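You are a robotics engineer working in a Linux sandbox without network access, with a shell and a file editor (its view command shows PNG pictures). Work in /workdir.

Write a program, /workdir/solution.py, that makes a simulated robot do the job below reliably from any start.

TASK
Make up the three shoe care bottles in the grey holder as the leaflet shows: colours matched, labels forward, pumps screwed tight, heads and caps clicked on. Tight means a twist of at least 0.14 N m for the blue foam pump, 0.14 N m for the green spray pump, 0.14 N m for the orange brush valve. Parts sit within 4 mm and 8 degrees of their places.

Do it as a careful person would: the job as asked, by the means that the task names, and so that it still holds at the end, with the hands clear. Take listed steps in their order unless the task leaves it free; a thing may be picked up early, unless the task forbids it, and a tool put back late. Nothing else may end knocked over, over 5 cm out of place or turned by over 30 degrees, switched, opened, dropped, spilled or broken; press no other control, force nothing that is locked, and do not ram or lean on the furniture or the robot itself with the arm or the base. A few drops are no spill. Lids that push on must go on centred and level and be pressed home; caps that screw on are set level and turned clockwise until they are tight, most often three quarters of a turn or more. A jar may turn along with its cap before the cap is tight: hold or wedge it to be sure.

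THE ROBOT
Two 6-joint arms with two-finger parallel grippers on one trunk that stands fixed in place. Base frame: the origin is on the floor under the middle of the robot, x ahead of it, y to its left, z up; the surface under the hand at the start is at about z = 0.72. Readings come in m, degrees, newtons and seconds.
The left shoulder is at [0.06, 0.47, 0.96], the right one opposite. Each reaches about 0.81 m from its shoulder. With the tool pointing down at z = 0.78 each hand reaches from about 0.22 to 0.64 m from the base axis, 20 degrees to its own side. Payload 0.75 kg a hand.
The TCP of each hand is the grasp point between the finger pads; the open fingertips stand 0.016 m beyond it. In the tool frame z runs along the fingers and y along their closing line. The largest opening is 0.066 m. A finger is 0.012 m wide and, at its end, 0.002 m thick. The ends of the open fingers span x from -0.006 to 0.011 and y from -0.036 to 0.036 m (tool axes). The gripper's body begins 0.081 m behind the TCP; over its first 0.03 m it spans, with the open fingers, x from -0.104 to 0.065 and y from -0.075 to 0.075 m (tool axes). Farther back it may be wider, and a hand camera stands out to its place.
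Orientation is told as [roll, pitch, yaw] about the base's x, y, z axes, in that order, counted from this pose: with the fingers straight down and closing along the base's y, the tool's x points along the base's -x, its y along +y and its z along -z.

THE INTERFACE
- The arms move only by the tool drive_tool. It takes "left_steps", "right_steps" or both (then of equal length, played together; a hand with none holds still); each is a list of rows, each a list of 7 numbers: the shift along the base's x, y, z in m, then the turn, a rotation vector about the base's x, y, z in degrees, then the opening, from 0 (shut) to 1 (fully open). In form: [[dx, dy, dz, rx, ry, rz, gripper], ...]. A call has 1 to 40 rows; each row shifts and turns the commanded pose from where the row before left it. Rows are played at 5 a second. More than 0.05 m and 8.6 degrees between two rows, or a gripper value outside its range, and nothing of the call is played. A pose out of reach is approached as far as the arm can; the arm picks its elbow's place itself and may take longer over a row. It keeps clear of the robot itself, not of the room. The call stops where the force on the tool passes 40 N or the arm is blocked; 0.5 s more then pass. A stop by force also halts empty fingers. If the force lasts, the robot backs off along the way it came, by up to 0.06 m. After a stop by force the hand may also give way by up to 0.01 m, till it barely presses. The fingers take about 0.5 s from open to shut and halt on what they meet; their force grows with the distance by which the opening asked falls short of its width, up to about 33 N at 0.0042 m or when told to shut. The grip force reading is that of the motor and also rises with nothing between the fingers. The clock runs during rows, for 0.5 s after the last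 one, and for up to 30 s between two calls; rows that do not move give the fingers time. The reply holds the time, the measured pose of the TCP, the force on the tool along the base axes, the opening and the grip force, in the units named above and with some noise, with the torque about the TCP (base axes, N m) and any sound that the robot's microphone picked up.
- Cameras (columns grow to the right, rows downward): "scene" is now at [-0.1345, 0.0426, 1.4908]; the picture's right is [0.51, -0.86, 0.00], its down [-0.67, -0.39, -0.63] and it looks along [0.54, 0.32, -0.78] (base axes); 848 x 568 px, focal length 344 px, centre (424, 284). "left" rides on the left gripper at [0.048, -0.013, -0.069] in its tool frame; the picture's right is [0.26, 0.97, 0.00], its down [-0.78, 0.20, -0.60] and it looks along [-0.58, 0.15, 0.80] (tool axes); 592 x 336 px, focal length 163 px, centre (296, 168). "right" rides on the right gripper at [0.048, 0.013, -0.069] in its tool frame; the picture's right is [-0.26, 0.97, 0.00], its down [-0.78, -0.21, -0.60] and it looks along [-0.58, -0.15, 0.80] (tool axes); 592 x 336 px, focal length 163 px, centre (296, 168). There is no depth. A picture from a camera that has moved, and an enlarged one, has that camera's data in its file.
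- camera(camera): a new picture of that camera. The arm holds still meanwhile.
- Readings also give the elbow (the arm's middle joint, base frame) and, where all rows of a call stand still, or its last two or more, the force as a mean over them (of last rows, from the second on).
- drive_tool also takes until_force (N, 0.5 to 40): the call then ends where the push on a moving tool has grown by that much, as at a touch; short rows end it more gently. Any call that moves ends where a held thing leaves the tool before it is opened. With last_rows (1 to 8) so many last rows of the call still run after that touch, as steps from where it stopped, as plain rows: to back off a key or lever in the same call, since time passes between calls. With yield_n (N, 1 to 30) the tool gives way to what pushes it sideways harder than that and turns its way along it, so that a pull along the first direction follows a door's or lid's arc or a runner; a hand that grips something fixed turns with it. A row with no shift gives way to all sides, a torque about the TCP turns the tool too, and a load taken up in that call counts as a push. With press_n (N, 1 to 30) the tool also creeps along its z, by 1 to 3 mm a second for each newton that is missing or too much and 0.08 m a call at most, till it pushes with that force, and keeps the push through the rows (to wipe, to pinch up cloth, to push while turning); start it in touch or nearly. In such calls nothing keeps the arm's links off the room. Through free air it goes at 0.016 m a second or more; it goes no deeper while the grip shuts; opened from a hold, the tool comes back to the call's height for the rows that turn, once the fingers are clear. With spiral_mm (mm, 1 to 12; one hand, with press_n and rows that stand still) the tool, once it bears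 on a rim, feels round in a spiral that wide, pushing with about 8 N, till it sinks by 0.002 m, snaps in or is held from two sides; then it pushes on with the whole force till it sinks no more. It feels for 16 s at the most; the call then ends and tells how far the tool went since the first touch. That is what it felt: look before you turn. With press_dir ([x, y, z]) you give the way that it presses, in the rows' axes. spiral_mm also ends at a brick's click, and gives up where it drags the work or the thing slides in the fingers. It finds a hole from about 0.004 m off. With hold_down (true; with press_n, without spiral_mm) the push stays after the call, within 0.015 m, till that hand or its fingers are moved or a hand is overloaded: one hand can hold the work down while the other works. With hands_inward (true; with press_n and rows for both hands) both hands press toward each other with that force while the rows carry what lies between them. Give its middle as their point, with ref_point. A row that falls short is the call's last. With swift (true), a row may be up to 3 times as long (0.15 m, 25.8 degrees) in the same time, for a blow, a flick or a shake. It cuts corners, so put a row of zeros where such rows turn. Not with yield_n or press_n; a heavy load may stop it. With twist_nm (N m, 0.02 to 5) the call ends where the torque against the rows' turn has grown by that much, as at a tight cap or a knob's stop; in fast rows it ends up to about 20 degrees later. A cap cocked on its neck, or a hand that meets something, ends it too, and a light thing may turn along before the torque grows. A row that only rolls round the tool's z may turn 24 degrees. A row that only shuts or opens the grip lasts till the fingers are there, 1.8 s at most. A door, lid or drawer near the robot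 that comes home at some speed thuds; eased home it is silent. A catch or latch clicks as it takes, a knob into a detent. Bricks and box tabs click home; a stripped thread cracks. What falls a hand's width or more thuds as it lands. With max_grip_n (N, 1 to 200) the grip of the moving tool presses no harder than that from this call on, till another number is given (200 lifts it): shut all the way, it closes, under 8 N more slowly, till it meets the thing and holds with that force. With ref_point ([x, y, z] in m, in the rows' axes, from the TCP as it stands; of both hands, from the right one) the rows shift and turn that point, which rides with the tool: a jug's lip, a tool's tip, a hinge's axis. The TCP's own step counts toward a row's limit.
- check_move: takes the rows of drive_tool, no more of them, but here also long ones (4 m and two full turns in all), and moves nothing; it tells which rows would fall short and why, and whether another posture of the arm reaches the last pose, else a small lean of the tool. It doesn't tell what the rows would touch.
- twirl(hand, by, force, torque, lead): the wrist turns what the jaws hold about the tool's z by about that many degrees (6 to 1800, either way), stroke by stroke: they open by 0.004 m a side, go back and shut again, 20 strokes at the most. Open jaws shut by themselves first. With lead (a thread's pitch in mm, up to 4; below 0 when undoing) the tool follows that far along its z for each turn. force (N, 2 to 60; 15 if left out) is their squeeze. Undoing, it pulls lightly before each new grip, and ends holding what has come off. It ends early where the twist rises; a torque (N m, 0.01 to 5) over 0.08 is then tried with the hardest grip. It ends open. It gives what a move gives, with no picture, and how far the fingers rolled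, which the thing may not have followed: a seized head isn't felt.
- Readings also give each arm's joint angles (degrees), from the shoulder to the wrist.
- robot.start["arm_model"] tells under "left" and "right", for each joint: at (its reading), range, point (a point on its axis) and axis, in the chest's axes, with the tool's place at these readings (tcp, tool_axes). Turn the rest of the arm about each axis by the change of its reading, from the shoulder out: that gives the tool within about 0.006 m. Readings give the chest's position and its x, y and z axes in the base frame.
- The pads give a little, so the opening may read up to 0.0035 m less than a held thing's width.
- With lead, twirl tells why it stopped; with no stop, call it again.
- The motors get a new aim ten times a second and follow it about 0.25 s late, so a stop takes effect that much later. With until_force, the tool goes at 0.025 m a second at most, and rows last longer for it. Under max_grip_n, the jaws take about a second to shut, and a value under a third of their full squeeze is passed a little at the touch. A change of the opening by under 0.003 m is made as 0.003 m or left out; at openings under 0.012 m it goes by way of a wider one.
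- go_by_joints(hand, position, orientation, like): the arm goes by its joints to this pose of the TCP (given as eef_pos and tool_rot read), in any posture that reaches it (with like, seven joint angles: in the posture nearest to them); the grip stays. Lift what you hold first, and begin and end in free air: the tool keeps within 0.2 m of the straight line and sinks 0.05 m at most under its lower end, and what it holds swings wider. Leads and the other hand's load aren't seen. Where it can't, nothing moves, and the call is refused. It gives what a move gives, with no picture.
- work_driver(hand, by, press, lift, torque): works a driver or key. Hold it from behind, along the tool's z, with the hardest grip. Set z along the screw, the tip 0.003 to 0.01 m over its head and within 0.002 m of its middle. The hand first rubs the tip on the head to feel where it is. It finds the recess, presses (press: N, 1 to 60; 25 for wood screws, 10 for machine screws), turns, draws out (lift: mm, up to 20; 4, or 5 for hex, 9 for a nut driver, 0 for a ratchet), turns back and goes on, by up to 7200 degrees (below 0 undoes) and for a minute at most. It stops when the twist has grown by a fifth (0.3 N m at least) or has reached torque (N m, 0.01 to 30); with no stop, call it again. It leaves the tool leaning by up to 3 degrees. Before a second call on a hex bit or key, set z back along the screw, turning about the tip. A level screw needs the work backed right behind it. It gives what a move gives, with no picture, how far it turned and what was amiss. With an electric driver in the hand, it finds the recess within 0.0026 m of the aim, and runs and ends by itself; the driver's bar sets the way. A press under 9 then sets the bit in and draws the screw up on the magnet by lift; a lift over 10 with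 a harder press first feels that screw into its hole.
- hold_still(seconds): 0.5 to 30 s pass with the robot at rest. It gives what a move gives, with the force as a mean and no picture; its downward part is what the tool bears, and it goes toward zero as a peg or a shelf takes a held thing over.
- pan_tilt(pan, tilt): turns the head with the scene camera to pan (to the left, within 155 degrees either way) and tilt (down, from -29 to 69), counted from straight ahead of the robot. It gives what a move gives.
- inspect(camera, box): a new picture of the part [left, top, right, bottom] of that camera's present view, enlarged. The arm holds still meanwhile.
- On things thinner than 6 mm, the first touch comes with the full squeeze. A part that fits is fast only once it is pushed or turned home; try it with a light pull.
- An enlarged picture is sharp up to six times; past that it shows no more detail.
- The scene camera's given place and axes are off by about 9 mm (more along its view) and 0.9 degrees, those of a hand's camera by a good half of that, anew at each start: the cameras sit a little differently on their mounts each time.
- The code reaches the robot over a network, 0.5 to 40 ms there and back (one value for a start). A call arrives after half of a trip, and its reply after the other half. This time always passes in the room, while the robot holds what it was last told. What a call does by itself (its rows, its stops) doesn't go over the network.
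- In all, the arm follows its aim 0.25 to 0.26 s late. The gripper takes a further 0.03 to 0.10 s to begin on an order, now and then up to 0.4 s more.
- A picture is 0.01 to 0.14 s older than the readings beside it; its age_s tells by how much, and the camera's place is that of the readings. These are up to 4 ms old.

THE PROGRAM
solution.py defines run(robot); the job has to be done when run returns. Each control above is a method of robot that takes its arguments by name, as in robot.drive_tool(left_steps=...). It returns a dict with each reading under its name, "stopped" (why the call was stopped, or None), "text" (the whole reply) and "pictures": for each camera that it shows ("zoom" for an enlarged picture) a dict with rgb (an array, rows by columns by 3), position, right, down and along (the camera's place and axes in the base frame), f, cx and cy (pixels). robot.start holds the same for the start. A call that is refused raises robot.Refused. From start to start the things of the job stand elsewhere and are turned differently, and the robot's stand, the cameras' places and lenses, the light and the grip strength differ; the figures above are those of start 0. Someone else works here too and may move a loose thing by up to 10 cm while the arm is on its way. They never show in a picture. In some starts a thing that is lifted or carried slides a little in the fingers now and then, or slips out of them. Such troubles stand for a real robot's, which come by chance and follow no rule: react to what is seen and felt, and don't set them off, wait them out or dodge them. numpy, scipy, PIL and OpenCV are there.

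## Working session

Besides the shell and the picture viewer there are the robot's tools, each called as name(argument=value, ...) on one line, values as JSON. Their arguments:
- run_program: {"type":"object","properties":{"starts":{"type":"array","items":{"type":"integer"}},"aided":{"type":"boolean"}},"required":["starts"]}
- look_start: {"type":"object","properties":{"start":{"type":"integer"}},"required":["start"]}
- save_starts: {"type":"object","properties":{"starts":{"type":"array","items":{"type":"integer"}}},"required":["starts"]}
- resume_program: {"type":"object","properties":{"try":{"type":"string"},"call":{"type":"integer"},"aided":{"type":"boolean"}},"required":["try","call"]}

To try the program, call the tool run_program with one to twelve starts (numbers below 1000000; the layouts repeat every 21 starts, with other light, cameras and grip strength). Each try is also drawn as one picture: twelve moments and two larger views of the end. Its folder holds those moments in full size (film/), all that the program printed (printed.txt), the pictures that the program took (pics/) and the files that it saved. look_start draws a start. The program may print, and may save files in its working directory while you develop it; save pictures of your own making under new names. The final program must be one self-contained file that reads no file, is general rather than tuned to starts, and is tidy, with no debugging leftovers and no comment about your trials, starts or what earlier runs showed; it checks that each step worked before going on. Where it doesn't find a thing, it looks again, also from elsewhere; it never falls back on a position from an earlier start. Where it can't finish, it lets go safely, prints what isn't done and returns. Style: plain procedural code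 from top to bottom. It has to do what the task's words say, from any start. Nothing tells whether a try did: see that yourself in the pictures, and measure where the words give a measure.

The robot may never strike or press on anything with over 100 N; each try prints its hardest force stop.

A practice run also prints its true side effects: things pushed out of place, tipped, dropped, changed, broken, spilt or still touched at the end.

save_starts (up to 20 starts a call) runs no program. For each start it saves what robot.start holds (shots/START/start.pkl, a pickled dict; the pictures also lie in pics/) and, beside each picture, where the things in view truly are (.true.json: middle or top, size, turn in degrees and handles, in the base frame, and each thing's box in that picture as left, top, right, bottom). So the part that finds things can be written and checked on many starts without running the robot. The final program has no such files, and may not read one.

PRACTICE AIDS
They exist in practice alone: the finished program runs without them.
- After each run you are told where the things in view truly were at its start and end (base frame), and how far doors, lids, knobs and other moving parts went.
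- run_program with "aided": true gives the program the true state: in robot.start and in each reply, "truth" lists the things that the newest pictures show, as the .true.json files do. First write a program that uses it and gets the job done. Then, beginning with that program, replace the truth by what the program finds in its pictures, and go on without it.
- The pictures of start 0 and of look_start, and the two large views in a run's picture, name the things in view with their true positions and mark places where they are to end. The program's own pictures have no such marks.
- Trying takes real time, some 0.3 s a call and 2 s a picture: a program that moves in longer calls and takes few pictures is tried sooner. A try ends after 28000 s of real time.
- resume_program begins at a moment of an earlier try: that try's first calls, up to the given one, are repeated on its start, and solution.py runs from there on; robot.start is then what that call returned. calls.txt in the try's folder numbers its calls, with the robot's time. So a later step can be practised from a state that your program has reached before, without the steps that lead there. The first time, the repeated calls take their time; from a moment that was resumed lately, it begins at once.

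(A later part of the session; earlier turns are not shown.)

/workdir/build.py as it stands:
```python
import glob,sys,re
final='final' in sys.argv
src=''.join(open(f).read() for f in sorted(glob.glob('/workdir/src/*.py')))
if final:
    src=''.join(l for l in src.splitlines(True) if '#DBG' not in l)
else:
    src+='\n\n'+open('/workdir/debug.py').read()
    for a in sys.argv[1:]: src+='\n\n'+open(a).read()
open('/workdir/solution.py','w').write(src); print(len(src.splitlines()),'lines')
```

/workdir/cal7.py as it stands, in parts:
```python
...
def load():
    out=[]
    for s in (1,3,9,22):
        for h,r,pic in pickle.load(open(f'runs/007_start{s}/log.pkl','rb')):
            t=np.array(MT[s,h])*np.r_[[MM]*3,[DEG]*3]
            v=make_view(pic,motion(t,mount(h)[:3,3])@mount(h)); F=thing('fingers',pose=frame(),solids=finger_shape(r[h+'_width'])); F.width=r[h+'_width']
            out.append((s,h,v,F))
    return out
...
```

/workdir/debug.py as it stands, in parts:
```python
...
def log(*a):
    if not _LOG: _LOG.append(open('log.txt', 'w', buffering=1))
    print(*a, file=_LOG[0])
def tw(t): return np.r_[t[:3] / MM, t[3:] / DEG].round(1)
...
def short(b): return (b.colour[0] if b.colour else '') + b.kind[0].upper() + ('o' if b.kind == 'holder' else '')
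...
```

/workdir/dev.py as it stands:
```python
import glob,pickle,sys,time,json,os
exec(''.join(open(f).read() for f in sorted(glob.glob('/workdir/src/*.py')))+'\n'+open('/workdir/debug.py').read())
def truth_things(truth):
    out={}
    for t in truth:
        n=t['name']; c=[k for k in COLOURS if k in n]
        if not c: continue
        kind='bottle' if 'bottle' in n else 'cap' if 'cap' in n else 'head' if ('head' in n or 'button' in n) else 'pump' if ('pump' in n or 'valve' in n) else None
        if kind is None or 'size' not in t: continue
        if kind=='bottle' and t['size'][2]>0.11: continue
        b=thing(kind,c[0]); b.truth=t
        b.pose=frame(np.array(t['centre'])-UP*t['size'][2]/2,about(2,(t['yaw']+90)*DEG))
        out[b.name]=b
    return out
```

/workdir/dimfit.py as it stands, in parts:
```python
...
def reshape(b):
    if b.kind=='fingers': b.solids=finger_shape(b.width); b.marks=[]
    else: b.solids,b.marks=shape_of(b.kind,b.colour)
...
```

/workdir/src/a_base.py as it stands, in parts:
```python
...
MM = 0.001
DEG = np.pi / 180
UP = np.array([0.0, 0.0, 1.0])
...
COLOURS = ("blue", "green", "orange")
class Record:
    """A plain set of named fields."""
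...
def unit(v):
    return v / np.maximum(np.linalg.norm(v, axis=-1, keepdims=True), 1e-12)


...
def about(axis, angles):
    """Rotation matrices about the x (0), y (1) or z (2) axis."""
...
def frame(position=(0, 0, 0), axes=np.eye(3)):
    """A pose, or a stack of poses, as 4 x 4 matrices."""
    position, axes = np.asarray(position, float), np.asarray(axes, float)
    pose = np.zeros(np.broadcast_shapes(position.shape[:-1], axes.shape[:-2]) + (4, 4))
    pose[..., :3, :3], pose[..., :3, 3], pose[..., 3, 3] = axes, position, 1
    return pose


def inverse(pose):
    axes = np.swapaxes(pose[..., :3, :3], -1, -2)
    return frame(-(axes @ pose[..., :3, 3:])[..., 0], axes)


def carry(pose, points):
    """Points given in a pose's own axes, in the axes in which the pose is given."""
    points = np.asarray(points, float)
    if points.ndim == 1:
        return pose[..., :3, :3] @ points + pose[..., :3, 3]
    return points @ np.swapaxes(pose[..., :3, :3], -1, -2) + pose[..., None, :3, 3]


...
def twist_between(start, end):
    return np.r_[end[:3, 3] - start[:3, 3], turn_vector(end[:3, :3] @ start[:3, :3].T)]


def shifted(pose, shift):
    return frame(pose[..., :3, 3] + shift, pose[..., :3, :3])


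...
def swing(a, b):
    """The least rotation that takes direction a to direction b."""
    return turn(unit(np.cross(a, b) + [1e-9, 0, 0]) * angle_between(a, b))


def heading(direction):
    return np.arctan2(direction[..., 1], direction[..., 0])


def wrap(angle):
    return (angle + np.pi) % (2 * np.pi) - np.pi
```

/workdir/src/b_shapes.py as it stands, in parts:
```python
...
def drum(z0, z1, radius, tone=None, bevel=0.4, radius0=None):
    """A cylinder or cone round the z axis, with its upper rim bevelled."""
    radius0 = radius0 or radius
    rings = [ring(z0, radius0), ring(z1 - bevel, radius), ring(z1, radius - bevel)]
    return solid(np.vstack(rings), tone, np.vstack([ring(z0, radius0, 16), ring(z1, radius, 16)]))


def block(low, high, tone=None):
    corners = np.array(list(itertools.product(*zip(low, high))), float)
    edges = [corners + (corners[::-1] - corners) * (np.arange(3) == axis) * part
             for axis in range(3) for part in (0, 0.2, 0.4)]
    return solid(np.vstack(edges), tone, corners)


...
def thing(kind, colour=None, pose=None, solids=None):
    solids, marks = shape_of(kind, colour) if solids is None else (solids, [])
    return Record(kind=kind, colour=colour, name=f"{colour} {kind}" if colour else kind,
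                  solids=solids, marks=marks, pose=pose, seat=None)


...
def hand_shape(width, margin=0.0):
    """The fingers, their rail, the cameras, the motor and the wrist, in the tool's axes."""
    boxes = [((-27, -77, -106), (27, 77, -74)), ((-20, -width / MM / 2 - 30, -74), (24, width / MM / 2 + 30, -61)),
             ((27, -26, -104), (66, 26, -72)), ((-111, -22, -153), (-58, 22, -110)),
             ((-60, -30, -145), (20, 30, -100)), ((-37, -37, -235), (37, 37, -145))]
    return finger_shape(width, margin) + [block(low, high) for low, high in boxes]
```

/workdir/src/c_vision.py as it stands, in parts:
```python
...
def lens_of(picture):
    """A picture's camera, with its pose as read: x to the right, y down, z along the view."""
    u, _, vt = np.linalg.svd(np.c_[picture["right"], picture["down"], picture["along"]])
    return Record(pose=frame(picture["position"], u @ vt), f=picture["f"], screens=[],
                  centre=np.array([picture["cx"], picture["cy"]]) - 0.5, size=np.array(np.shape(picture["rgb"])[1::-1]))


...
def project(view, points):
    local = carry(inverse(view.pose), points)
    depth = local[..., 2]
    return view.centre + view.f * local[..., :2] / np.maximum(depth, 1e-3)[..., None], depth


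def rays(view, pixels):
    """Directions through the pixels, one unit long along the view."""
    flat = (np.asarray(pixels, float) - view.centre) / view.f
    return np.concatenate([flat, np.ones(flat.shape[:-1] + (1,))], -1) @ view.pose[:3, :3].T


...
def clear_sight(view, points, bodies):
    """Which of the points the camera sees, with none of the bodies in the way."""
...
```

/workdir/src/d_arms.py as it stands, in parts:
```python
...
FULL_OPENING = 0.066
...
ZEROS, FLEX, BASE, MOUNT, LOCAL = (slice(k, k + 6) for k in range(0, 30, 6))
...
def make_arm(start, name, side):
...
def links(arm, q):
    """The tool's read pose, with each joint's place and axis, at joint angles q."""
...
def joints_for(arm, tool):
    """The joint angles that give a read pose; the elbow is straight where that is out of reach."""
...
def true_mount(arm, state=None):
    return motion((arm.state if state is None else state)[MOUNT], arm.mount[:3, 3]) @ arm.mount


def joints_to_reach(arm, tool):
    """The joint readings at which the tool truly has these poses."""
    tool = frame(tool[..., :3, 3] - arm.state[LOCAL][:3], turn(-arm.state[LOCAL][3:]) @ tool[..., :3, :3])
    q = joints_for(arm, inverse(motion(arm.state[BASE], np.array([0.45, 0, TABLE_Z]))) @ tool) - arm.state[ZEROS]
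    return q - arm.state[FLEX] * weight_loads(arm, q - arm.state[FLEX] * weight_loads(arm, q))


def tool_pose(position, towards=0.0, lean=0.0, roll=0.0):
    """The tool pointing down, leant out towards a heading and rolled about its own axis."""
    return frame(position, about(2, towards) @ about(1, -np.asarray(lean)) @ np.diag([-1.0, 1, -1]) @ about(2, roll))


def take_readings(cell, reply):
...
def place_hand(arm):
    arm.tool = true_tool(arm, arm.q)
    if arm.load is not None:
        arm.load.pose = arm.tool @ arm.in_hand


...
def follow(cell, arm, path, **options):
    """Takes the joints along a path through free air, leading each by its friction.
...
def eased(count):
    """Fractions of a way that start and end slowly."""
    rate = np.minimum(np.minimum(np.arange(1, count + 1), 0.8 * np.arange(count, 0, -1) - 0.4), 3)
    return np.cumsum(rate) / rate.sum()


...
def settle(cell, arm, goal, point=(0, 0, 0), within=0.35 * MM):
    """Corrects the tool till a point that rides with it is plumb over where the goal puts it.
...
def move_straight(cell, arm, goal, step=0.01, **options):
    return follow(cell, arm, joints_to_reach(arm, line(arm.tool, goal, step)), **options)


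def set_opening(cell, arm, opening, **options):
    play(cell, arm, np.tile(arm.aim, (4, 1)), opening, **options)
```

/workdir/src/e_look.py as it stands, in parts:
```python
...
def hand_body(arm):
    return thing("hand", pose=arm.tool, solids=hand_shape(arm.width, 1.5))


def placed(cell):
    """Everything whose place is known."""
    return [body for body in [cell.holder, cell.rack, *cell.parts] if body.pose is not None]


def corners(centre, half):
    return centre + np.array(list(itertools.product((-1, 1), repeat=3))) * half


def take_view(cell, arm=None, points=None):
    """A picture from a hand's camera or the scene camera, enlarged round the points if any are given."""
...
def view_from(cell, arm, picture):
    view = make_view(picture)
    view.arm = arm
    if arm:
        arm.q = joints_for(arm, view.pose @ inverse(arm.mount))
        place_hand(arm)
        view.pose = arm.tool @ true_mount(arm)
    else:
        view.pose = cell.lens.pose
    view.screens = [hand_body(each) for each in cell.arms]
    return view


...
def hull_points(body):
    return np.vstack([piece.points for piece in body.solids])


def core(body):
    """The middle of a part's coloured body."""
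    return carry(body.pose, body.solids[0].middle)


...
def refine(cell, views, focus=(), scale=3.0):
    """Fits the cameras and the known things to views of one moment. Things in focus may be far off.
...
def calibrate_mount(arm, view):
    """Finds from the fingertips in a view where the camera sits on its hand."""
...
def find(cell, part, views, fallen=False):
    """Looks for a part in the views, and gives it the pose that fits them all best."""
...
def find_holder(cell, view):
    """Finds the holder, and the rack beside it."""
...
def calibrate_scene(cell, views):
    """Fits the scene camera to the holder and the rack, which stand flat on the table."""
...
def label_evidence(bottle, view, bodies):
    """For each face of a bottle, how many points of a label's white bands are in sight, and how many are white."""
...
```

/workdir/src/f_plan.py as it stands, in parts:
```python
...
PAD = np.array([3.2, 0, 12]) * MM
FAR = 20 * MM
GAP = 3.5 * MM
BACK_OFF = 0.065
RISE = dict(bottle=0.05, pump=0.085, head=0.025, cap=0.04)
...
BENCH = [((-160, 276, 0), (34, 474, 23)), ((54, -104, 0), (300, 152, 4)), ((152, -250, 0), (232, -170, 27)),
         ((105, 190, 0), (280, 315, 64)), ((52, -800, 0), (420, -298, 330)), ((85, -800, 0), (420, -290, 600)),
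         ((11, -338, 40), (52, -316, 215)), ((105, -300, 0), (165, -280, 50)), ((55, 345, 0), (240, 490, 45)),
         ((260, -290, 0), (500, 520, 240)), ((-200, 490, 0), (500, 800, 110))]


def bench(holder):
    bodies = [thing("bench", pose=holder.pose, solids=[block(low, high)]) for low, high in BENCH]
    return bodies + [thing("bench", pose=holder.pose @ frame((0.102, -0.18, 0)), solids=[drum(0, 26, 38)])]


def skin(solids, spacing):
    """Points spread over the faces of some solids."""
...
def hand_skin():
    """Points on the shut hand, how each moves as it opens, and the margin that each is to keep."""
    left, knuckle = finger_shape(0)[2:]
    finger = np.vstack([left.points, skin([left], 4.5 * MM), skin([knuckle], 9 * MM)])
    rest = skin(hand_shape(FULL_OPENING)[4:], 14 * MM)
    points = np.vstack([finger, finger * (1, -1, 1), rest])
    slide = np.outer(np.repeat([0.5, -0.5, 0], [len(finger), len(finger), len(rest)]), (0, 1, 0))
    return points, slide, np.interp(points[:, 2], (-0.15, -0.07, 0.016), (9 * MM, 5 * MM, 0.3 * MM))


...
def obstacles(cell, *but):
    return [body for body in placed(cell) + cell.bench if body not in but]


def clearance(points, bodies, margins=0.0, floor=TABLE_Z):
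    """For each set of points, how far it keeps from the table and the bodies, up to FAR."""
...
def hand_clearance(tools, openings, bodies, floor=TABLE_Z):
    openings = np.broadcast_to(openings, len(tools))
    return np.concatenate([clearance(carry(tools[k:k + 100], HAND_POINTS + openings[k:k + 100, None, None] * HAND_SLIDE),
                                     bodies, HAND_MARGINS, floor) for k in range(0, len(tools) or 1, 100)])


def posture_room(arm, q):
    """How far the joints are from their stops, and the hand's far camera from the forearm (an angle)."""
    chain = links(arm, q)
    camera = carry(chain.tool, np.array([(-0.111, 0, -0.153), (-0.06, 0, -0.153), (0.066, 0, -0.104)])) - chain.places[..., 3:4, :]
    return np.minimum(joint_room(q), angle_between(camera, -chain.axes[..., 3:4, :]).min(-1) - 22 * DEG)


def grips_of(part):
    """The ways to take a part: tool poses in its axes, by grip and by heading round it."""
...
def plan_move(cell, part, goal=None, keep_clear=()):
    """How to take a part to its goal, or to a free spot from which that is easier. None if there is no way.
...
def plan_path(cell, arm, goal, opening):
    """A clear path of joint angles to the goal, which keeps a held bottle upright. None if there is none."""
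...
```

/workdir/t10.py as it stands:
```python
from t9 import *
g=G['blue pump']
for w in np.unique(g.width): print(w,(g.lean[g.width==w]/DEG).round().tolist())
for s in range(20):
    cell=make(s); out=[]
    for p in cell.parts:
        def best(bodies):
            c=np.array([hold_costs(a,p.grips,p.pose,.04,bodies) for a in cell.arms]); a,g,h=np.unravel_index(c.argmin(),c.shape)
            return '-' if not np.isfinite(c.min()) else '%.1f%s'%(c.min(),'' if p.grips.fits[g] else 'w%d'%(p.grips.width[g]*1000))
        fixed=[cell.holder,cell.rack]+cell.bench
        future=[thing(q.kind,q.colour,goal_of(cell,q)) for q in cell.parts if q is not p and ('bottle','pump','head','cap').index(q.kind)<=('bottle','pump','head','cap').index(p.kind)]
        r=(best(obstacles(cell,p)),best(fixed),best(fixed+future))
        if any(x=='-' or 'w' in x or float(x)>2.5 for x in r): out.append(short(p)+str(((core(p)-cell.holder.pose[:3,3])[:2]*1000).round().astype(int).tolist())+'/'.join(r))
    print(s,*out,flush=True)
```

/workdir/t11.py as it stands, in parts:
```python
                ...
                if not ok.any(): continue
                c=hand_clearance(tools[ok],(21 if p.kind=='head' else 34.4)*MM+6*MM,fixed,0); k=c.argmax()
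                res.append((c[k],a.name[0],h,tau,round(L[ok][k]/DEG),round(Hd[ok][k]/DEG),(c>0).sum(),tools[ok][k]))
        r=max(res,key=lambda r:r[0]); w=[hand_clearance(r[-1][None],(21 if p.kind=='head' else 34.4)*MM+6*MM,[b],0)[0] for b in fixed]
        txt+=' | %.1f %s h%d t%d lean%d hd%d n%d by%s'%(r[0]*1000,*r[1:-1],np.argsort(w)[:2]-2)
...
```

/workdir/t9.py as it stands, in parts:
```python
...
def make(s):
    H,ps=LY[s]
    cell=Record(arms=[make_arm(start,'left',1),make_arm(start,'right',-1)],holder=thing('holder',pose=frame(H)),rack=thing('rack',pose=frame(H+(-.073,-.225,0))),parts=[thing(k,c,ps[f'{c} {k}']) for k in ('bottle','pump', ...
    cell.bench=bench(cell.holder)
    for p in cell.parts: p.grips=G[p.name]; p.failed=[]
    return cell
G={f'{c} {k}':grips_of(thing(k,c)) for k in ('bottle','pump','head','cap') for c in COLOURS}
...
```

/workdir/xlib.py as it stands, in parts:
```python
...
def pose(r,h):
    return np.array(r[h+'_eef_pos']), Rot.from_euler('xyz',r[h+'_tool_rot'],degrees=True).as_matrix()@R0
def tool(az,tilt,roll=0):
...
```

View /workdir/v/a.png

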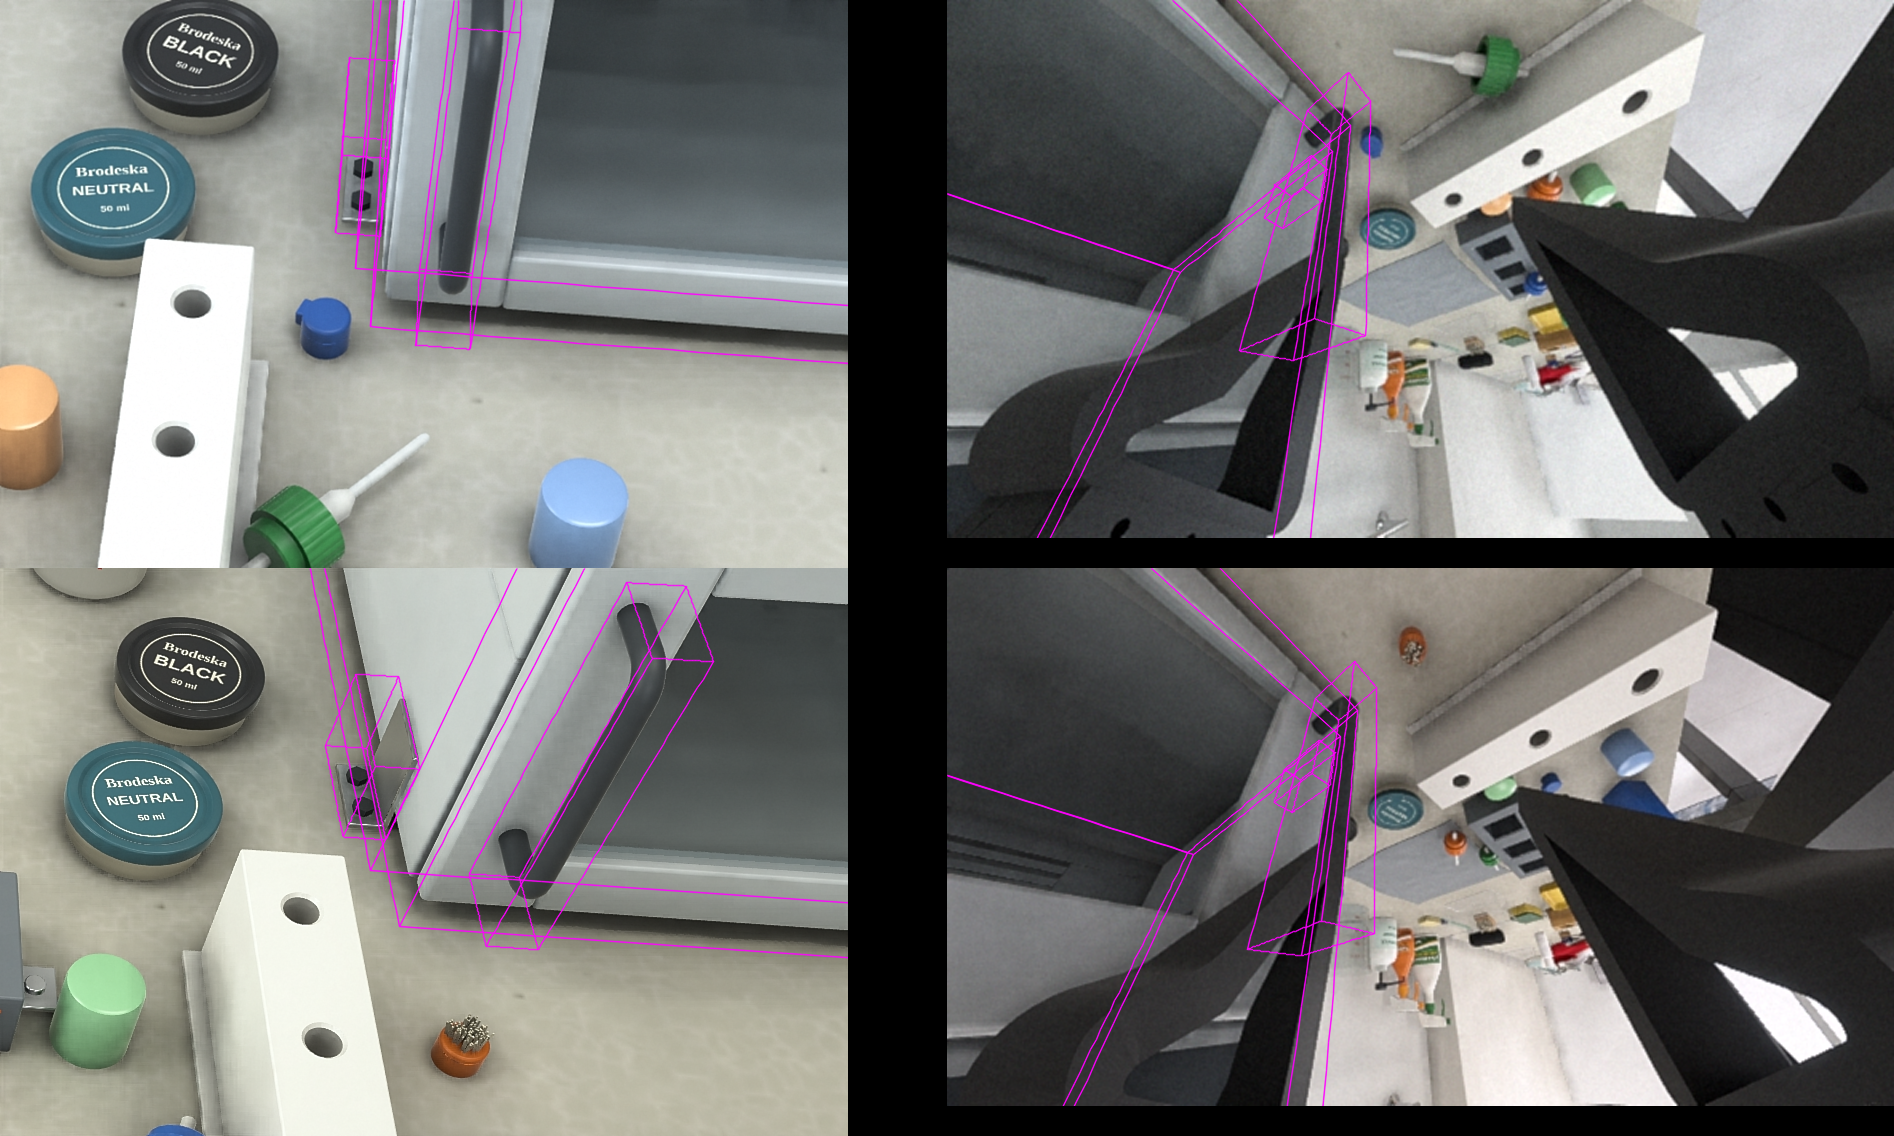

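```bash
cd /workdir && export OMP_NUM_THREADS=1 OPENBLAS_NUM_THREADS=1 && cat > t13.py <<'E'
from dev import *
V=[]
for run_ in ('008_start0','008_start1'):
    start,truth,L=pickle.load(open(f'/workdir/runs/{run_}/log.pkl','rb'))
    cell=Record(arms=[make_arm(start,'left',1),make_arm(start,'right',-1)],holder=thing('holder'),rack=thing('rack'),parts=[])
    take_readings(cell,start)
    for a in cell.arms: a.q=joints_for(a,tool_pose((0.28,0.5*a.side,1.03))); place_hand(a)
    cell.lens=lens_of(L[0][2]); v=view_from(cell,None,L[0][2]); find_holder(cell,v)
    views=[view_from(cell,None,l[2]) for l in L[1:7]]; calibrate_scene(cell,views)
    v=views[5]; v.pose=inverse(cell.holder.pose)@v.pose; V.append(v)
def tri(*px):
    A=np.zeros((3,3));b=np.zeros(3)
    for v,p in zip(V,px):
        d=unit(rays(v,np.array(p,float))); P=np.eye(3)-np.outer(d,d); A+=P; b+=P@v.pose[:3,3]
    x=np.linalg.solve(A,b); return (x*1000).round(1),[(project(v,x)[0]-p).round(1).tolist() for v,p in zip(V,px)]
print('corner',tri((386,297),(419,327))); print('bend',tri((452,281),(533,314))); print('root',tri((451,233),(513,272))); print('door split',tri((503,307),(535,339)))
def onx(k,p,x):
    v=V[k]; d=rays(v,np.array(p,float)); return ((v.pose[:3,3]+d*(x*MM-v.pose[0,3])/d[0])*1000).round(1)
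print('upper root',onx(1,(634,48),60),'edge up',onx(1,(587,0),60),'bar',onx(1,(650,112),22),onx(1,(600,200),22),onx(0,(486,40),22),onx(0,(470,150),22),'bar sides',onx(0,(454,150),22),onx(0,(486,150),22))
E
python3 t13.py
```

```text
corner (array([  58.9, -303.9,   13.5]), [[0.1, -1.8], [-0.1, 1.7]])
bend (array([  22.9, -327.9,   68.9]), [[0.2, -2.6], [-0.2, 2.4]])
root (array([  52.4, -327.2,   63.5]), [[0.0, -0.3], [-0.0, 0.3]])
door split (array([  54.3, -353.7,   17.1]), [[0.0, -0.2], [-0.0, 0.2]])
upper root [  60.  -330.1  191. ] edge up [  60.  -303.4  214. ] bar [  22.  -326.6  193.2] [  22.  -327.1  143.6] [  22.  -327.5  199.9] [  22.  -327.5  143.7] bar sides [  22.  -321.6  143.1] [  22.  -333.4  144.4]
```

```bash
cd /workdir && export OMP_NUM_THREADS=1 OPENBLAS_NUM_THREADS=1 && python3 - <<'E'
p='src/f_plan.py'; s=open(p).read()
s=s.replace("((52, -800, 0), (420, -298, 330)), ((85, -800, 0), (420, -290, 600)),","((55, -800, 10), (420, -303, 330)), ((85, -800, 320), (420, -290, 600)),")
s=s.replace("((11, -338, 40), (52, -316, 215)), ((105, -300, 0), (165, -280, 50)),","((22, -334, 57), (55, -321, 71)), ((22, -334, 189), (55, -321, 203)), ((108, -303, 0), (160, -282, 45)),")
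s=s.replace('''    return bodies + [thing("bench", pose=holder.pose @ frame((0.102, -0.18, 0)), solids=[drum(0, 26, 38)])]''','''    return bodies + [thing("bench", pose=holder.pose @ frame((x * MM, y * MM, 0)), solids=[drum(*size)]) for x, y, size in BENCH_DRUMS]''')
s=s.replace("((-200, 490, 0), (500, 800, 110))]\n","((-200, 490, 0), (500, 800, 110))]\nBENCH_DRUMS = [(102, -180, (0, 26, 38)), (22, -327.3, (57, 203, 6.5))]\n")
s=s.replace("(9 * MM, 5 * MM, 0.3 * MM)","(5 * MM, 3 * MM, 0.3 * MM)").replace("[4:], 14 * MM)","[4:], 11 * MM)")
open(p,'w').write(s)
s=open('t11.py').read()
s=s.replace("fixed,0)","fixed,.7185)").replace("[b],0)[0]","[b],0)[0]")
open('t11.py','w').write(s)
E
python3 t11.py
```

```text
1289
0 blue head [  43. -278.]  | -5.8 r h9 t0 lean-35 hd210 n0 by[ 6 13] | -6.4 r h13 t15 lean-40 hd225 n0 by[-1  6]
2 green head [  26. -305.]  | 1.4 r h13 t0 lean-50 hd200 n3 by[13 -1] | 2.6 r h13 t-15 lean-45 hd190 n1 by[13 -1]
6 blue head [  54. -286.]  | -4.4 r h13 t0 lean-30 hd125 n0 by[-1  4] | -2.7 r h13 t15 lean-25 hd140 n0 by[-1  4]
6 green cap [  -9. -303.]  | 12.4 r h26 t0 lean-50 hd215 n44 by[13  6] | 17.3 r h34 t-15 lean-40 hd195 n115 by[13 -2]
7 orange head [  50. -265.]  | -3.7 r h13 t0 lean-15 hd130 n0 by[-1  4] | 1.5 r h13 t15 lean-10 hd150 n2 by[-1 13]
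8 orange head [ -11. -291.]  | 7.5 r h13 t0 lean-45 hd230 n45 by[13  6] | 6.0 r h13 t-15 lean0 hd100 n29 by[13  4]
10 blue head [   6. -270.]  | 4.4 r h13 t0 lean55 hd50 n12 by[-1 13] | 1.6 r h13 t15 lean55 hd30 n2 by[-1 13]
10 blue cap [  64. -283.]  | 0.7 r h34 t0 lean-35 hd135 n1 by[ 4 -1] | 0.5 r h34 t-15 lean-35 hd125 n1 by[-1 13]
11 green head [  48. -358.]  | -3.1 r h9 t0 lean-45 hd205 n0 by[ 4 13] | -0.1 r h9 t-15 lean-40 hd190 n0 by[4 6]
12 green cap [  19. -308.]  | 3.0 r h26 t0 lean65 hd55 n8 by[ 6 13] | 7.8 r h34 t-15 lean-40 hd170 n22 by[13  6]
13 green head [   5. -284.]  | 3.8 r h13 t0 lean-45 hd215 n10 by[-1 13] | 3.9 r h13 t15 lean-45 hd230 n10 by[13 -1]
18 green cap [  -3. -296.]  | 4.0 r h34 t0 lean-30 hd180 n24 by[13 -1] | 12.4 r h34 t-15 lean-40 hd185 n69 by[-1 13]
```

```bash
cd /workdir && export OMP_NUM_THREADS=1 OPENBLAS_NUM_THREADS=1 && cat > t14.py <<'E'
from t9 import *
cases=[(0,'blue head'),(2,'green head'),(6,'blue head'),(7,'orange head'),(10,'blue cap'),(11,'green head'),(12,'green cap')]
rng=np.random.default_rng(0)
for s,n in cases:
    cell=make(s); p=[p for p in cell.parts if p.name==n][0]; fixed=[cell.holder,cell.rack]+cell.bench; r=(10.5 if p.kind=='head' else 17.2)*MM
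    print(s,n,((core(p)-cell.holder.pose[:3,3])[:2]*1000).round())
    for w in (0,.066):
      for mode in ('push','top'):
        N=60000; L=np.arccos(rng.uniform(np.cos(70*DEG),1,N)); Hd=rng.uniform(-np.pi,np.pi,N); R=rng.uniform(-np.pi,np.pi,N); dh=rng.uniform(70,290,N)*DEG; side=rng.choice((-1,1),N)
        d=np.c_[np.cos(dh),np.sin(dh),0*dh]
        tip=p.pose[:3,3]-d*(r+rng.uniform(3,12,(N,1))*MM)+UP*rng.uniform(4,12,(N,1))*MM if mode=='push' else p.pose[:3,3]+UP*((18 if p.kind=='head' else 40)+3)*MM+0*d
        tools=tool_pose(tip,Hd,L,R)@frame(-np.c_[np.full(N,.0032),side*w/2,np.full(N,.0165)])
        res=[]
        for a in cell.arms:
            k=np.flatnonzero(posture_room(a,joints_to_reach(a,tools))>2*DEG)
            if not len(k): continue
            key=carry(tools[k],HAND_POINTS[::12]+w*HAND_SLIDE[::12]); k=k[clearance(key,fixed,HAND_MARGINS[::12],.7185)>0]
            k=k[hand_clearance(tools[k],w,[p],.7185)>.0005]
            c=hand_clearance(tools[k],w,fixed,.7); k,c=k[c>0],c[c>0]
            for t in (.012,.025):
                c=np.minimum(c,hand_clearance(shifted(tools[k],d[k]*t),w,fixed,.7)); k,c=k[c>0],c[c>0]
            if len(k): j=c.argmax(); res.append('%s n%d c%.1f lean%d hd%d roll%d dir%d'%(a.name[0],len(k),c[j]*1000,L[k[j]]/DEG,Hd[k[j]]/DEG,R[k[j]]/DEG,dh[k[j]]/DEG))
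        print('    ',w,mode,res,flush=True)
E
time python3 t14.py
```

```text
1289
0 blue head [  43. -278.]
     0 push []
     0 top ['r n6 c4.0 lean45 hd6 roll-84 dir197']
     0.066 push []
     0.066 top ['l n4 c4.2 lean17 hd-30 roll-17 dir142', 'r n11 c3.9 lean58 hd19 roll-92 dir154']
2 green head [  26. -305.]
     0 push ['r n19 c5.2 lean49 hd23 roll39 dir74']
     0 top ['r n54 c6.0 lean34 hd-20 roll-118 dir176']
     0.066 push ['r n17 c6.4 lean61 hd48 roll-119 dir76']
     0.066 top ['r n16 c5.2 lean23 hd-30 roll-148 dir199']
6 blue head [  54. -286.]
     0 push []
     0 top ['r n1 c0.2 lean42 hd2 roll-85 dir179']
     0.066 push []
     0.066 top ['r n4 c1.8 lean22 hd-40 roll178 dir162']
7 orange head [  50. -265.]
     0 push []
     0 top []
     0.066 push []
     0.066 top []
10 blue cap [  64. -283.]
     0 push []
     0 top ['r n5 c5.5 lean54 hd1 roll-91 dir190']
     0.066 push []
     0.066 top ['r n9 c3.5 lean27 hd-32 roll155 dir115']
11 green head [  48. -358.]
     0 push ['r n21 c4.2 lean51 hd23 roll102 dir87']
     0 top ['r n107 c5.7 lean56 hd4 roll100 dir142']
     0.066 push ['r n12 c2.9 lean47 hd44 roll173 dir83']
     0.066 top []
12 green cap [  19. -308.]
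     0 push ['r n99 c12.2 lean48 hd35 roll-159 dir82']
     0 top ['r n284 c8.1 lean53 hd0 roll-79 dir230']
     0.066 push ['r n85 c15.1 lean61 hd62 roll-136 dir82']
     0.066 top ['r n174 c9.2 lean28 hd-46 roll-145 dir185']
real	0m29.058s
user	0m26.898s
sys	0m2.147s
```

```bash
cd /workdir && export OMP_NUM_THREADS=1 OPENBLAS_NUM_THREADS=1 && cat > t15.py <<'E'
from t9 import *
cases=[(0,'blue head'),(2,'green head'),(6,'blue head'),(7,'orange head'),(10,'blue cap'),(11,'green head'),(12,'green cap')]
rng=np.random.default_rng(0)
def opt(f,lo,hi,rounds=14):
    lo,hi=np.array(lo,float),np.array(hi,float); X=rng.uniform(lo,hi,(6000,len(lo))); y=f(X)
    for k in range(rounds):
        o=np.argsort(-y)[:40]; X,y=X[o],y[o]
        N=np.clip(np.repeat(X,10,0)+rng.normal(size=(400,len(lo)))*(hi-lo)*.06*.8**k,lo,hi); X=np.vstack([X,N]); y=np.r_[y,f(N)]
    return X[y.argmax()],y.max()
PT=HAND_POINTS; 
for s,n in cases:
    cell=make(s); p=[p for p in cell.parts if p.name==n][0]; fixed=[cell.holder,cell.rack]+cell.bench; r=(10.5 if p.kind=='head' else 17.2)*MM; top=(18 if p.kind=='head' else 40)
    if n=='orange head': top=14
    print(s,n,((core(p)-cell.holder.pose[:3,3])[:2]*1000).round())
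    def score(tools,w,more=None):
        room=np.max([posture_room(a,joints_to_reach(a,tools)) for a in cell.arms],0); y=np.minimum(room-1*DEG,0)*.1-.1; k=room>1*DEG
        w=np.broadcast_to(w,len(tools))
        pts=carry(tools[k],PT+w[k,None,None]*HAND_SLIDE); c=np.minimum(clearance(pts,fixed,0.,0),(pts[...,2].min(1)-.7205)*4)
        if more: c=np.minimum(c,more(tools[k],w[k],k))
        y[k]=c; return y
    for tau in (0.01,15,30):
        def f(X):
            L,Hd,T=X[:,:3].T*DEG
            return score(frame(p.pose[:3,3]+UP*X[:,3:4]*MM,about(2,Hd)@about(0,T))@tool_pose((0,0,0),0,L)@frame(-np.c_[X[:,4],0*L,X[:,5]]*MM),2*r+4*MM)
        x,y=opt(f,(-70,0,-tau,top*.4,0,10),(70,360,tau,top-3,6.4,14.5)); print('    grasp',tau,'%.1f'%(y*1000),x.round(1))
    def f(X):
        L,Hd,R,dh=X[:,:4].T*DEG; d=np.c_[np.cos(dh),np.sin(dh),0*dh]; w=np.abs(X[:,4])*MM
        tools=tool_pose(p.pose[:3,3]-d*(r+X[:,5:6]*MM)+UP*X[:,6:7]*MM,Hd,L,R)@frame(-np.c_[0*L+.0032,X[:,4]*MM/2,0*L+.0165])
        return score(tools,w,lambda t,w,k:np.minimum(4*hand_clearance(t,w,[p],0),clearance(carry(shifted(t,d[k]*.02),PT+w[:,None,None]*HAND_SLIDE),fixed,0.,0)))
    x,y=opt(f,(0,-180,-180,70,-66,1,3),(70,180,180,290,66,12,top-5)); print('    push %.1f'%(y*1000),x.round(1))
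    def f(X):
        L,Hd,R,dh=X[:,:4].T*DEG; d=np.c_[np.cos(dh),np.sin(dh),0*dh]; w=np.abs(X[:,4])*MM
        tools=tool_pose(p.pose[:3,3]+np.c_[X[:,5:7],0*L+(top if top!=14 else 22)+3]*MM,Hd,L,R)@frame(-np.c_[0*L+.0032,X[:,4]*MM/2,0*L+.0165])
        return score(tools,w,lambda t,w,k:clearance(carry(shifted(t,d[k]*.02),PT+w[:,None,None]*HAND_SLIDE),fixed,0.,0))
    x,y=opt(f,(0,-180,-180,70,-66,-3,-3),(70,180,180,290,66,3,3)); print('    top %.1f'%(y*1000),x.round(1),flush=True)
E
time python3 t15.py
```

```text
1289
0 blue head [  43. -278.]
    grasp 0.01 -0.3 [-19.2 119.4  -0.   13.3   1.5  13.7]
    grasp 15 -0.8 [-29.9 176.4  -9.9  14.8   4.8  11. ]
    grasp 30 0.3 [-11.9 126.  -25.7  15.    2.7  13.5]
    push 3.5 [ 21.  -89.  143.8 263.4 -64.4  11.1   9.6]
    top 9.8 [ 65.3  32.4  76.4 200.2 -39.5  -2.8   1.9]
2 green head [  26. -305.]
    grasp 0.01 10.4 [-50.2 200.8   0.   13.8   6.4  14.2]
    grasp 15 10.4 [56.4 40.3 15.  14.8  3.1 13.9]
    grasp 30 13.0 [ 44.4 358.5  24.6  15.    3.   13.2]
    push 18.5 [ 63.3  49.7  43.2  91.2 -56.1  11.6  10. ]
    top 18.6 [  52.3    4.9 -179.8  218.2  -66.    -1.2    1.7]
6 blue head [  54. -286.]
    grasp 0.01 0.8 [-28.8 124.    0.   13.5   0.6  12.7]
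    grasp 15 2.6 [-26.3 126.   -7.1  11.9   0.6  13.5]
    grasp 30 3.1 [-20.3 142.6  17.2  14.4   5.   10.7]
    push 3.0 [  21.6  -36.  -180.   195.8   54.7    9.5   13. ]
    top 7.6 [ 21.5 -45.1 172.1 173.2  57.4   0.    0.4]
7 orange head [  50. -265.]
    grasp 0.01 -1.0 [-15.9 132.3  -0.   10.1   2.6  13.7]
    grasp 15 6.8 [ -8.1 151.6  12.7  10.8   0.   14. ]
    grasp 30 6.8 [ -7.5 151.8  12.7  10.4   0.7  14.1]
    push 5.1 [  5.4 -43.5 -54.7 242.4 -66.   12.    7.9]
    top 10.5 [ 30.7 -94.3 127.1  76.  -66.    2.6   1.4]
10 blue cap [  64. -283.]
    grasp 0.01 4.5 [-30.3 131.8  -0.   32.6   6.1  14.5]
    grasp 15 6.1 [-28.4 123.4 -11.9  37.    6.3  14.4]
    grasp 30 5.4 [-29.4 126.5 -12.3  31.2   6.3  12.4]
    push 4.3 [  25.7  -52.1 -180.   275.5  -52.1    7.7   22.6]
    top 10.3 [ 27.  -34.4 -14.6 158.2 -59.1  -1.6   2.9]
11 green head [  48. -358.]
    grasp 0.01 1.2 [-51.4 186.4  -0.   14.8   6.   14.3]
    grasp 15 3.1 [ 55.5   5.  -14.8  13.1   0.   14.5]
    grasp 30 3.0 [-35.  182.3 -30.   14.3   5.4  13. ]
    push 5.9 [ 49.1  23.7 -56.2  89.9  -3.2   7.1   9.1]
    top 9.0 [ 56.3  28.1 133.9 264.6   4.1  -3.    3. ]
12 green cap [  19. -308.]
    grasp 0.01 11.5 [-50.3 213.5  -0.   16.    6.4  12. ]
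    grasp 15 14.4 [-49.5 209.5 -15.   16.    2.6  13.6]
    grasp 30 16.9 [56.5 22.5 29.2 21.8  3.  14.2]
    push 18.6 [  68.2   43.1 -123.9   82.1   61.2    8.1   24.4]
    top 16.0 [ 65.1   1.5  -6.8 203.7  64.9  -2.2   3. ]
real	1m2.964s
user	0m56.053s
sys	0m6.894s
```

```bash
cd /workdir
python3 - <<'E'
p='/workdir/src/e_look.py'; s=open(p).read()
s=s.replace('''def placed(cell):''','''def limb_bodies(arm):
    """The upper arm and the forearm, as things that may hide others."""
    chain = links(arm, arm.q + arm.state[ZEROS])
    return [thing("limb", pose=frame(chain.places[k], swing(UP, chain.places[k + 1] - chain.places[k])),
                  solids=[block((-55, -55, -50), (55, 55, 320))]) for k in (1, 2)]


def placed(cell):''')
s=s.replace("view.screens = [hand_body(each) for each in cell.arms]","view.screens = [hand_body(each) for each in cell.arms]\n    view.screens += [limb for each in cell.arms if each is not arm for limb in limb_bodies(each)]")
open(p,'w').write(s)
E
cat > src/g_move.py <<'E'


# ---------------------------------------------------------------- getting about and surveying

class Trouble(Exception):
    """A step did not work."""


def travel(cell, arm, goal, opening=None):
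    """Takes an arm to joint angles by a clear path, with the other arm out of its way."""
    for other in cell.arms:
        if other is not arm and np.abs(other.q - rest_joints(other)).max() > 6 * DEG and goal is not None:
            travel(cell, other, None)
    goal = rest_joints(arm) if goal is None else goal
    opening = arm.opening if opening is None else opening
    if np.abs(goal - arm.q).max() > 2 * DEG or opening != arm.opening:
        path = plan_path(cell, arm, goal, arm.width if arm.load is not None else opening)
        if path is None:
            raise Trouble("no clear path")
        arm.opening = opening
        stopped = follow(cell, arm, path)
        if stopped:
            raise Trouble(stopped)


def rest_joints(arm):
    return joints_for(arm, tool_pose((0.28, 0.5 * arm.side, 1.03)))


def bench_views(cell):
    """Enlarged views from the head of all the places where parts may be."""
    return [take_view(cell, None, carry(cell.holder.pose, corners((x, y, 0.035), (0.11, 0.16, 0.035))))
            for x in (-0.14, 0.06) for y in (0.26, -0.02, -0.3)]


def viewpoint(cell, points, normals):
    """The arm and joint angles, well above everything, from which a hand's camera sees most of the points."""
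    options, bodies = [], obstacles(cell)
    for arm in cell.arms:
        draw, count = cell.random.uniform, 3000
        places = points[cell.random.integers(len(points), size=count)] * (1, 1, 0) + draw((-0.2, -0.2, 0.87), (0.15, 0.2, 0.95), (count, 3))
        tools = tool_pose(places, draw(-np.pi, np.pi, count), draw(0, 50 * DEG, count), draw(-np.pi, np.pi, count))
        q = joints_to_reach(arm, tools)
        cameras = tools @ true_mount(arm)
        local = carry(inverse(cameras), points)
        sights = cameras[:, None, :3, 3] - points
        framed = np.all(np.abs(local[..., :2]) * arm.lens.f < 0.42 * arm.lens.size * local[..., 2:], axis=-1)
        worth = framed * np.clip(np.sum(sights * normals, -1) / np.sum(sights ** 2, -1) - 1, 0, 1.5)
        toll = 0.03 * np.abs(q - arm.q).max(1) + 0.1 * (np.abs(arm.q - rest_joints(arm)).max() < 6 * DEG)
        order = np.argsort(-worth.sum(1) * (1 - toll) * (posture_room(arm, q) > 6 * DEG))[:60]
        order = order[(posture_room(arm, q[order]) > 6 * DEG) & (hand_clearance(tools[order], FULL_OPENING, bodies, 0.825) > 0.9 * FAR)]
        for k in order[:20]:
            hand = thing("hand", pose=tools[k], solids=hand_shape(FULL_OPENING))
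            lens = Record(**{**vars(arm.lens), "pose": cameras[k], "screens": [hand]})
            options.append((worth[k] @ clear_sight(lens, points, bodies) * (1 - toll[k]), arm, q[k]))
    if not options:
        raise Trouble("no place to look from")
    return max(options, key=lambda option: option[0])[1:]


def look_from_above(cell, points, normals):
    """Views of the points from a hand, brought to a good place for it."""
    arm, goal = viewpoint(cell, points, normals)
    travel(cell, arm, goal, FULL_OPENING)
    views = [take_view(cell, arm)]
    seen = clear_sight(views[0], points, obstacles(cell))
    if seen.any():
        views.append(take_view(cell, arm, np.vstack([corners(point, 0.03) for point in points[seen]])))
    return views if refine(cell, views) is not None else []


def calibrate_arm(cell, arm):
    """Measures where the hand and its camera truly are, from views of the bench."""
    y = arm.side * np.clip(arm.side * cell.holder.pose[1, 3] + 0.12, 0.1, 0.4)
    poses = [tool_pose((0.33, y, 0.97), -0.3 * arm.side, 0.1), tool_pose((0.38, y - 0.06 * arm.side, 0.93), -0.9 * arm.side, 0.4),
             tool_pose((0.3, y, 0.93), 0.3 * arm.side, 0.2), tool_pose((0.36, y + 0.08 * arm.side, 0.95), -0.6 * arm.side, 0.3)]
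    mounted, fitted = False, 0
    for pose in poses:
        travel(cell, arm, joints_to_reach(arm, pose), FULL_OPENING)
        view = take_view(cell, arm)
        if not mounted:
            mounted = calibrate_mount(arm, view)
            view.pose = arm.tool @ true_mount(arm)
        fitted += mounted and refine(cell, [view]) is not None
        if fitted == 2:
            return
    raise Trouble(f"the {arm.name} hand's camera could not be calibrated")


def search_for(cell, parts, views):
    """Looks for the parts in the views, then with the hands wherever the table has not been seen."""
    table = carry(cell.holder.pose, np.mgrid[-0.21:0.14:0.02, -0.44:0.28:0.02, 0.012:1].reshape(3, -1).T)
    table = table[clearance(table[:, None], [cell.holder, cell.rack] + cell.bench, floor=0) > 5 * MM]
    unseen = table
    for attempt in range(12):
        for part in parts:
            if part.pose is None:
                find(cell, part, views, fallen=attempt > 2)
        if all(part.pose is not None for part in parts):
            return
        for view in views:
            unseen = unseen[~clear_sight(view, unseen, obstacles(cell)) | (np.linalg.norm(unseen - view.pose[:3, 3], axis=1) > (0.35 if view.arm else 2))]
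        unseen = unseen if len(unseen) > 2 else table
        views = look_from_above(cell, unseen, UP)
    raise Trouble("not found: " + ", ".join(part.name for part in parts if part.pose is None))


def read_labels(cell, views):
    """Turns each bottle's pose so that its -x face is the labelled one, looking round them as needed."""
    counts = {bottle: np.zeros((4, 2)) for bottle in cell.parts if bottle.kind == "bottle" and not bottle.labelled}
    for _ in range(8):
        points, normals = [], []
        for bottle in list(counts):
            counts[bottle] += sum(label_evidence(bottle, view, obstacles(cell, bottle)) for view in views)
            seen, white = counts[bottle].T
            labelled, bare = (white >= 6) & (white > 0.6 * seen), (seen >= 10) & (white < 0.15 * seen)
            log("label", bottle.name, counts[bottle].astype(int).tolist())  #DBG
            if labelled.sum() == 1 or bare.sum() == 3:
                face = labelled.argmax() if labelled.sum() == 1 else bare.argmin()
                bottle.pose, bottle.labelled = bottle.pose @ frame(axes=about(2, face * np.pi / 2)), True
                del counts[bottle]
                continue
            for face in bottle.pose @ frame(axes=about(2, np.flatnonzero(~bare | bare.all()) * np.pi / 2)):
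                points += list(carry(face, np.array([(-22, -8, 25), (-22, 8, 25), (-22, 0, 70)]) * MM))
                normals += [-face[:3, 0]] * 3
        if not counts:
            return
        views = look_from_above(cell, np.array(points), np.array(normals))
    raise Trouble("the labels could not be made out")


def survey(cell):
    """Finds the holder and the parts, and calibrates the cameras and arms against them."""
    for arm in cell.arms:
        goal = rest_joints(arm)
        follow(cell, arm, arm.q + np.outer(eased(int(np.abs(goal - arm.q).max() / (3.5 * DEG)) + 3), goal - arm.q))
    for pan in (6, 18, -8):
        cell.robot.pan_tilt(pan=pan, tilt=52)
        picture = cell.robot.camera(camera="scene")["pictures"]["scene"]
        cell.lens = lens_of(picture)
        if find_holder(cell, view_from(cell, None, picture)):
            views = bench_views(cell)
            if calibrate_scene(cell, views):
                break
    else:
        raise Trouble("the holder was not found")
    cell.bench = bench(cell.holder)
    for part in sorted(cell.parts, key=lambda part: ("bottle", "cap", "pump", "head").index(part.kind)):
        find(cell, part, views)
    refine(cell, views)
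    for arm in cell.arms[::-1]:
        calibrate_arm(cell, arm)
    search_for(cell, cell.parts, views)
    read_labels(cell, views)


def make_cell(robot):
    parts = [thing(kind, colour) for kind in ("bottle", "pump", "head", "cap") for colour in COLOURS]
    for part in parts:
        part.grips, part.skin, part.failed, part.labelled = grips_of(part), skin(part.solids, 5 * MM), [], False
    cell = Record(robot=robot, arms=[make_arm(robot.start, "left", 1), make_arm(robot.start, "right", -1)],
                  holder=thing("holder"), rack=thing("rack"), bench=[], parts=parts, random=np.random.default_rng(0))
    take_readings(cell, robot.start)
    return cell
E
cat >> debug.py <<'E'
def true_things(cell):
    truth = cell.robot.camera(camera='scene').get('truth') or []; out = {}
    for t in truth:
        n = t['name']; c = [k for k in COLOURS if k in n]
        kind = 'bottle' if 'bottle' in n else 'cap' if 'cap' in n else 'head' if ('head' in n or 'button' in n) else 'pump' if ('pump' in n or 'valve' in n) else None
        if c and kind and 'size' in t and not (kind == 'bottle' and t['size'][2] > 0.11): out[c[0] + ' ' + kind] = t
        if n == 'yellow tray': out['H'] = np.array([t['centre'][0] + .063, t['centre'][1] - .375, .72])
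    return out
def compare(cell, tag='', only=None):
    T = true_things(cell)
    if 'H' in T: cell.H = T['H']
    if not hasattr(cell, 'H'): return T
    out = []
    for p in only or cell.parts:
        t = T.get(p.name)
        if t and p.pose is not None:
            h = hull_points(p); mid = carry(inverse(cell.holder.pose) @ p.pose, (h.max(0) + h.min(0)) / 2)
            e = f"{short(p)}{((mid - (np.array(t['centre']) - cell.H)) / MM).round(1)}"
            if p.kind == 'bottle': e += 'y%.0f' % (wrap(heading((inverse(cell.holder.pose) @ p.pose)[:3, 0]) - (t['yaw'] + 90) * DEG) / DEG)
            if only: e += f" true{((np.array(t['centre']) - cell.H) / MM).round(1)} yaw{t['yaw']} tilt{t['tilt']} mine tilt%.1f" % (np.arccos(p.pose[2, 2]) / DEG)
            out.append(e)
    log('TRUTH', tag, *out); return T
def snap(cell, name, arm=None, points=None):
    v = take_view(cell, arm, points); cv2.imwrite(name + '.jpg', v.rgb[..., ::-1]); return v
E
cat > exp4.py <<'E'
def look(cell, arm, focus, scene=False, scale=3.0):
    views=[take_view(cell,arm)]
    if scene: views.append(take_view(cell,None,np.vstack([corners(core(b),0.07) for b in focus])))
    lost=refine(cell,views,focus,scale); log('look lost',lost and [b.name for b in lost]); return lost
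def take(cell,part,plan,force=20):
    arm=cell.arms[plan.arm]; G=part.grips; g=G.tools[plan.grip,plan.start]; w=G.width[plan.grip]
    travel(cell,arm,joints_to_reach(arm,part.pose@g@frame((0,0,-BACK_OFF))),min(w+2*GAP+4*MM,FULL_OPENING))
    look(cell,arm,[part])
    move_straight(cell,arm,part.pose@g); settle(cell,arm,part.pose@g,PAD); log('at grip',tw(twist_between(part.pose@g,arm.tool)))
    set_opening(cell,arm,0,max_grip_n=force)
    arm.load,arm.in_hand=part,inverse(arm.tool)@part.pose; log('in hand',tw(twist_between(inverse(g),arm.in_hand)))
    move_straight(cell,arm,shifted(arm.tool,.04*UP)); look(cell,arm,[part]); log('in hand',tw(twist_between(inverse(g),arm.in_hand)))
    compare(cell,'lifted',[part]); return arm
def release(cell,arm,w):
    arm.load=None; set_opening(cell,arm,w+2*GAP); move_straight(cell,arm,arm.tool@frame((0,0,-BACK_OFF)))
def aim_for(arm,part,plan):
    want=plan.pose@part.grips.tools[plan.grip,plan.end]
    poses=plan.pose@frame(axes=about(2,np.arange(0,360,360 if part.kind=='bottle' else 1)*DEG))@inverse(arm.in_hand)
    return poses[np.einsum('nij,ij->n',poses[:,:3,:3],want[:3,:3]).argmax()]
def run(robot):
    cell=make_cell(robot); survey(cell); compare(cell,'survey')
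    for part in cell.parts[:3]:
        goal=cell.holder.pose@frame((0,.075*(1-COLOURS.index(part.colour)),.003))
        for n in range(3):
            plan=plan_move(cell,part,goal); log('PLAN',part.name,vars(plan)['cost'],plan.arm,part.grips.lean[plan.grip]/DEG,plan.final)
            arm=take(cell,part,plan)
            up=RISE['bottle'] if plan.final else .03
            travel(cell,arm,joints_to_reach(arm,shifted(aim_for(arm,part,plan),up*UP)))
            look(cell,arm,[part],True); compare(cell,'hover',[part])
            T=aim_for(arm,part,plan); P=arm.in_hand[:3,3]
            if plan.final:
                move_straight(cell,arm,shifted(T,.040*UP)); settle(cell,arm,shifted(T,.040*UP),P); log('above',tw(twist_between(T,arm.tool)))
                for h in (.03,.015,.004,-.002,-.008):
                    move_straight(cell,arm,shifted(T,h*UP),0.005); log('down',h,tw(twist_between(T,arm.tool)))
            else:
                move_straight(cell,arm,shifted(T,-.002*UP),0.005); log('down',tw(twist_between(T,arm.tool)))
            release(cell,arm,.042); part.pose=plan.pose
            look(cell,arm,[part],True); compare(cell,'placed',[part])
            if plan.final: break
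E
python3 build.py exp4.py
```

```text
1492 lines
```

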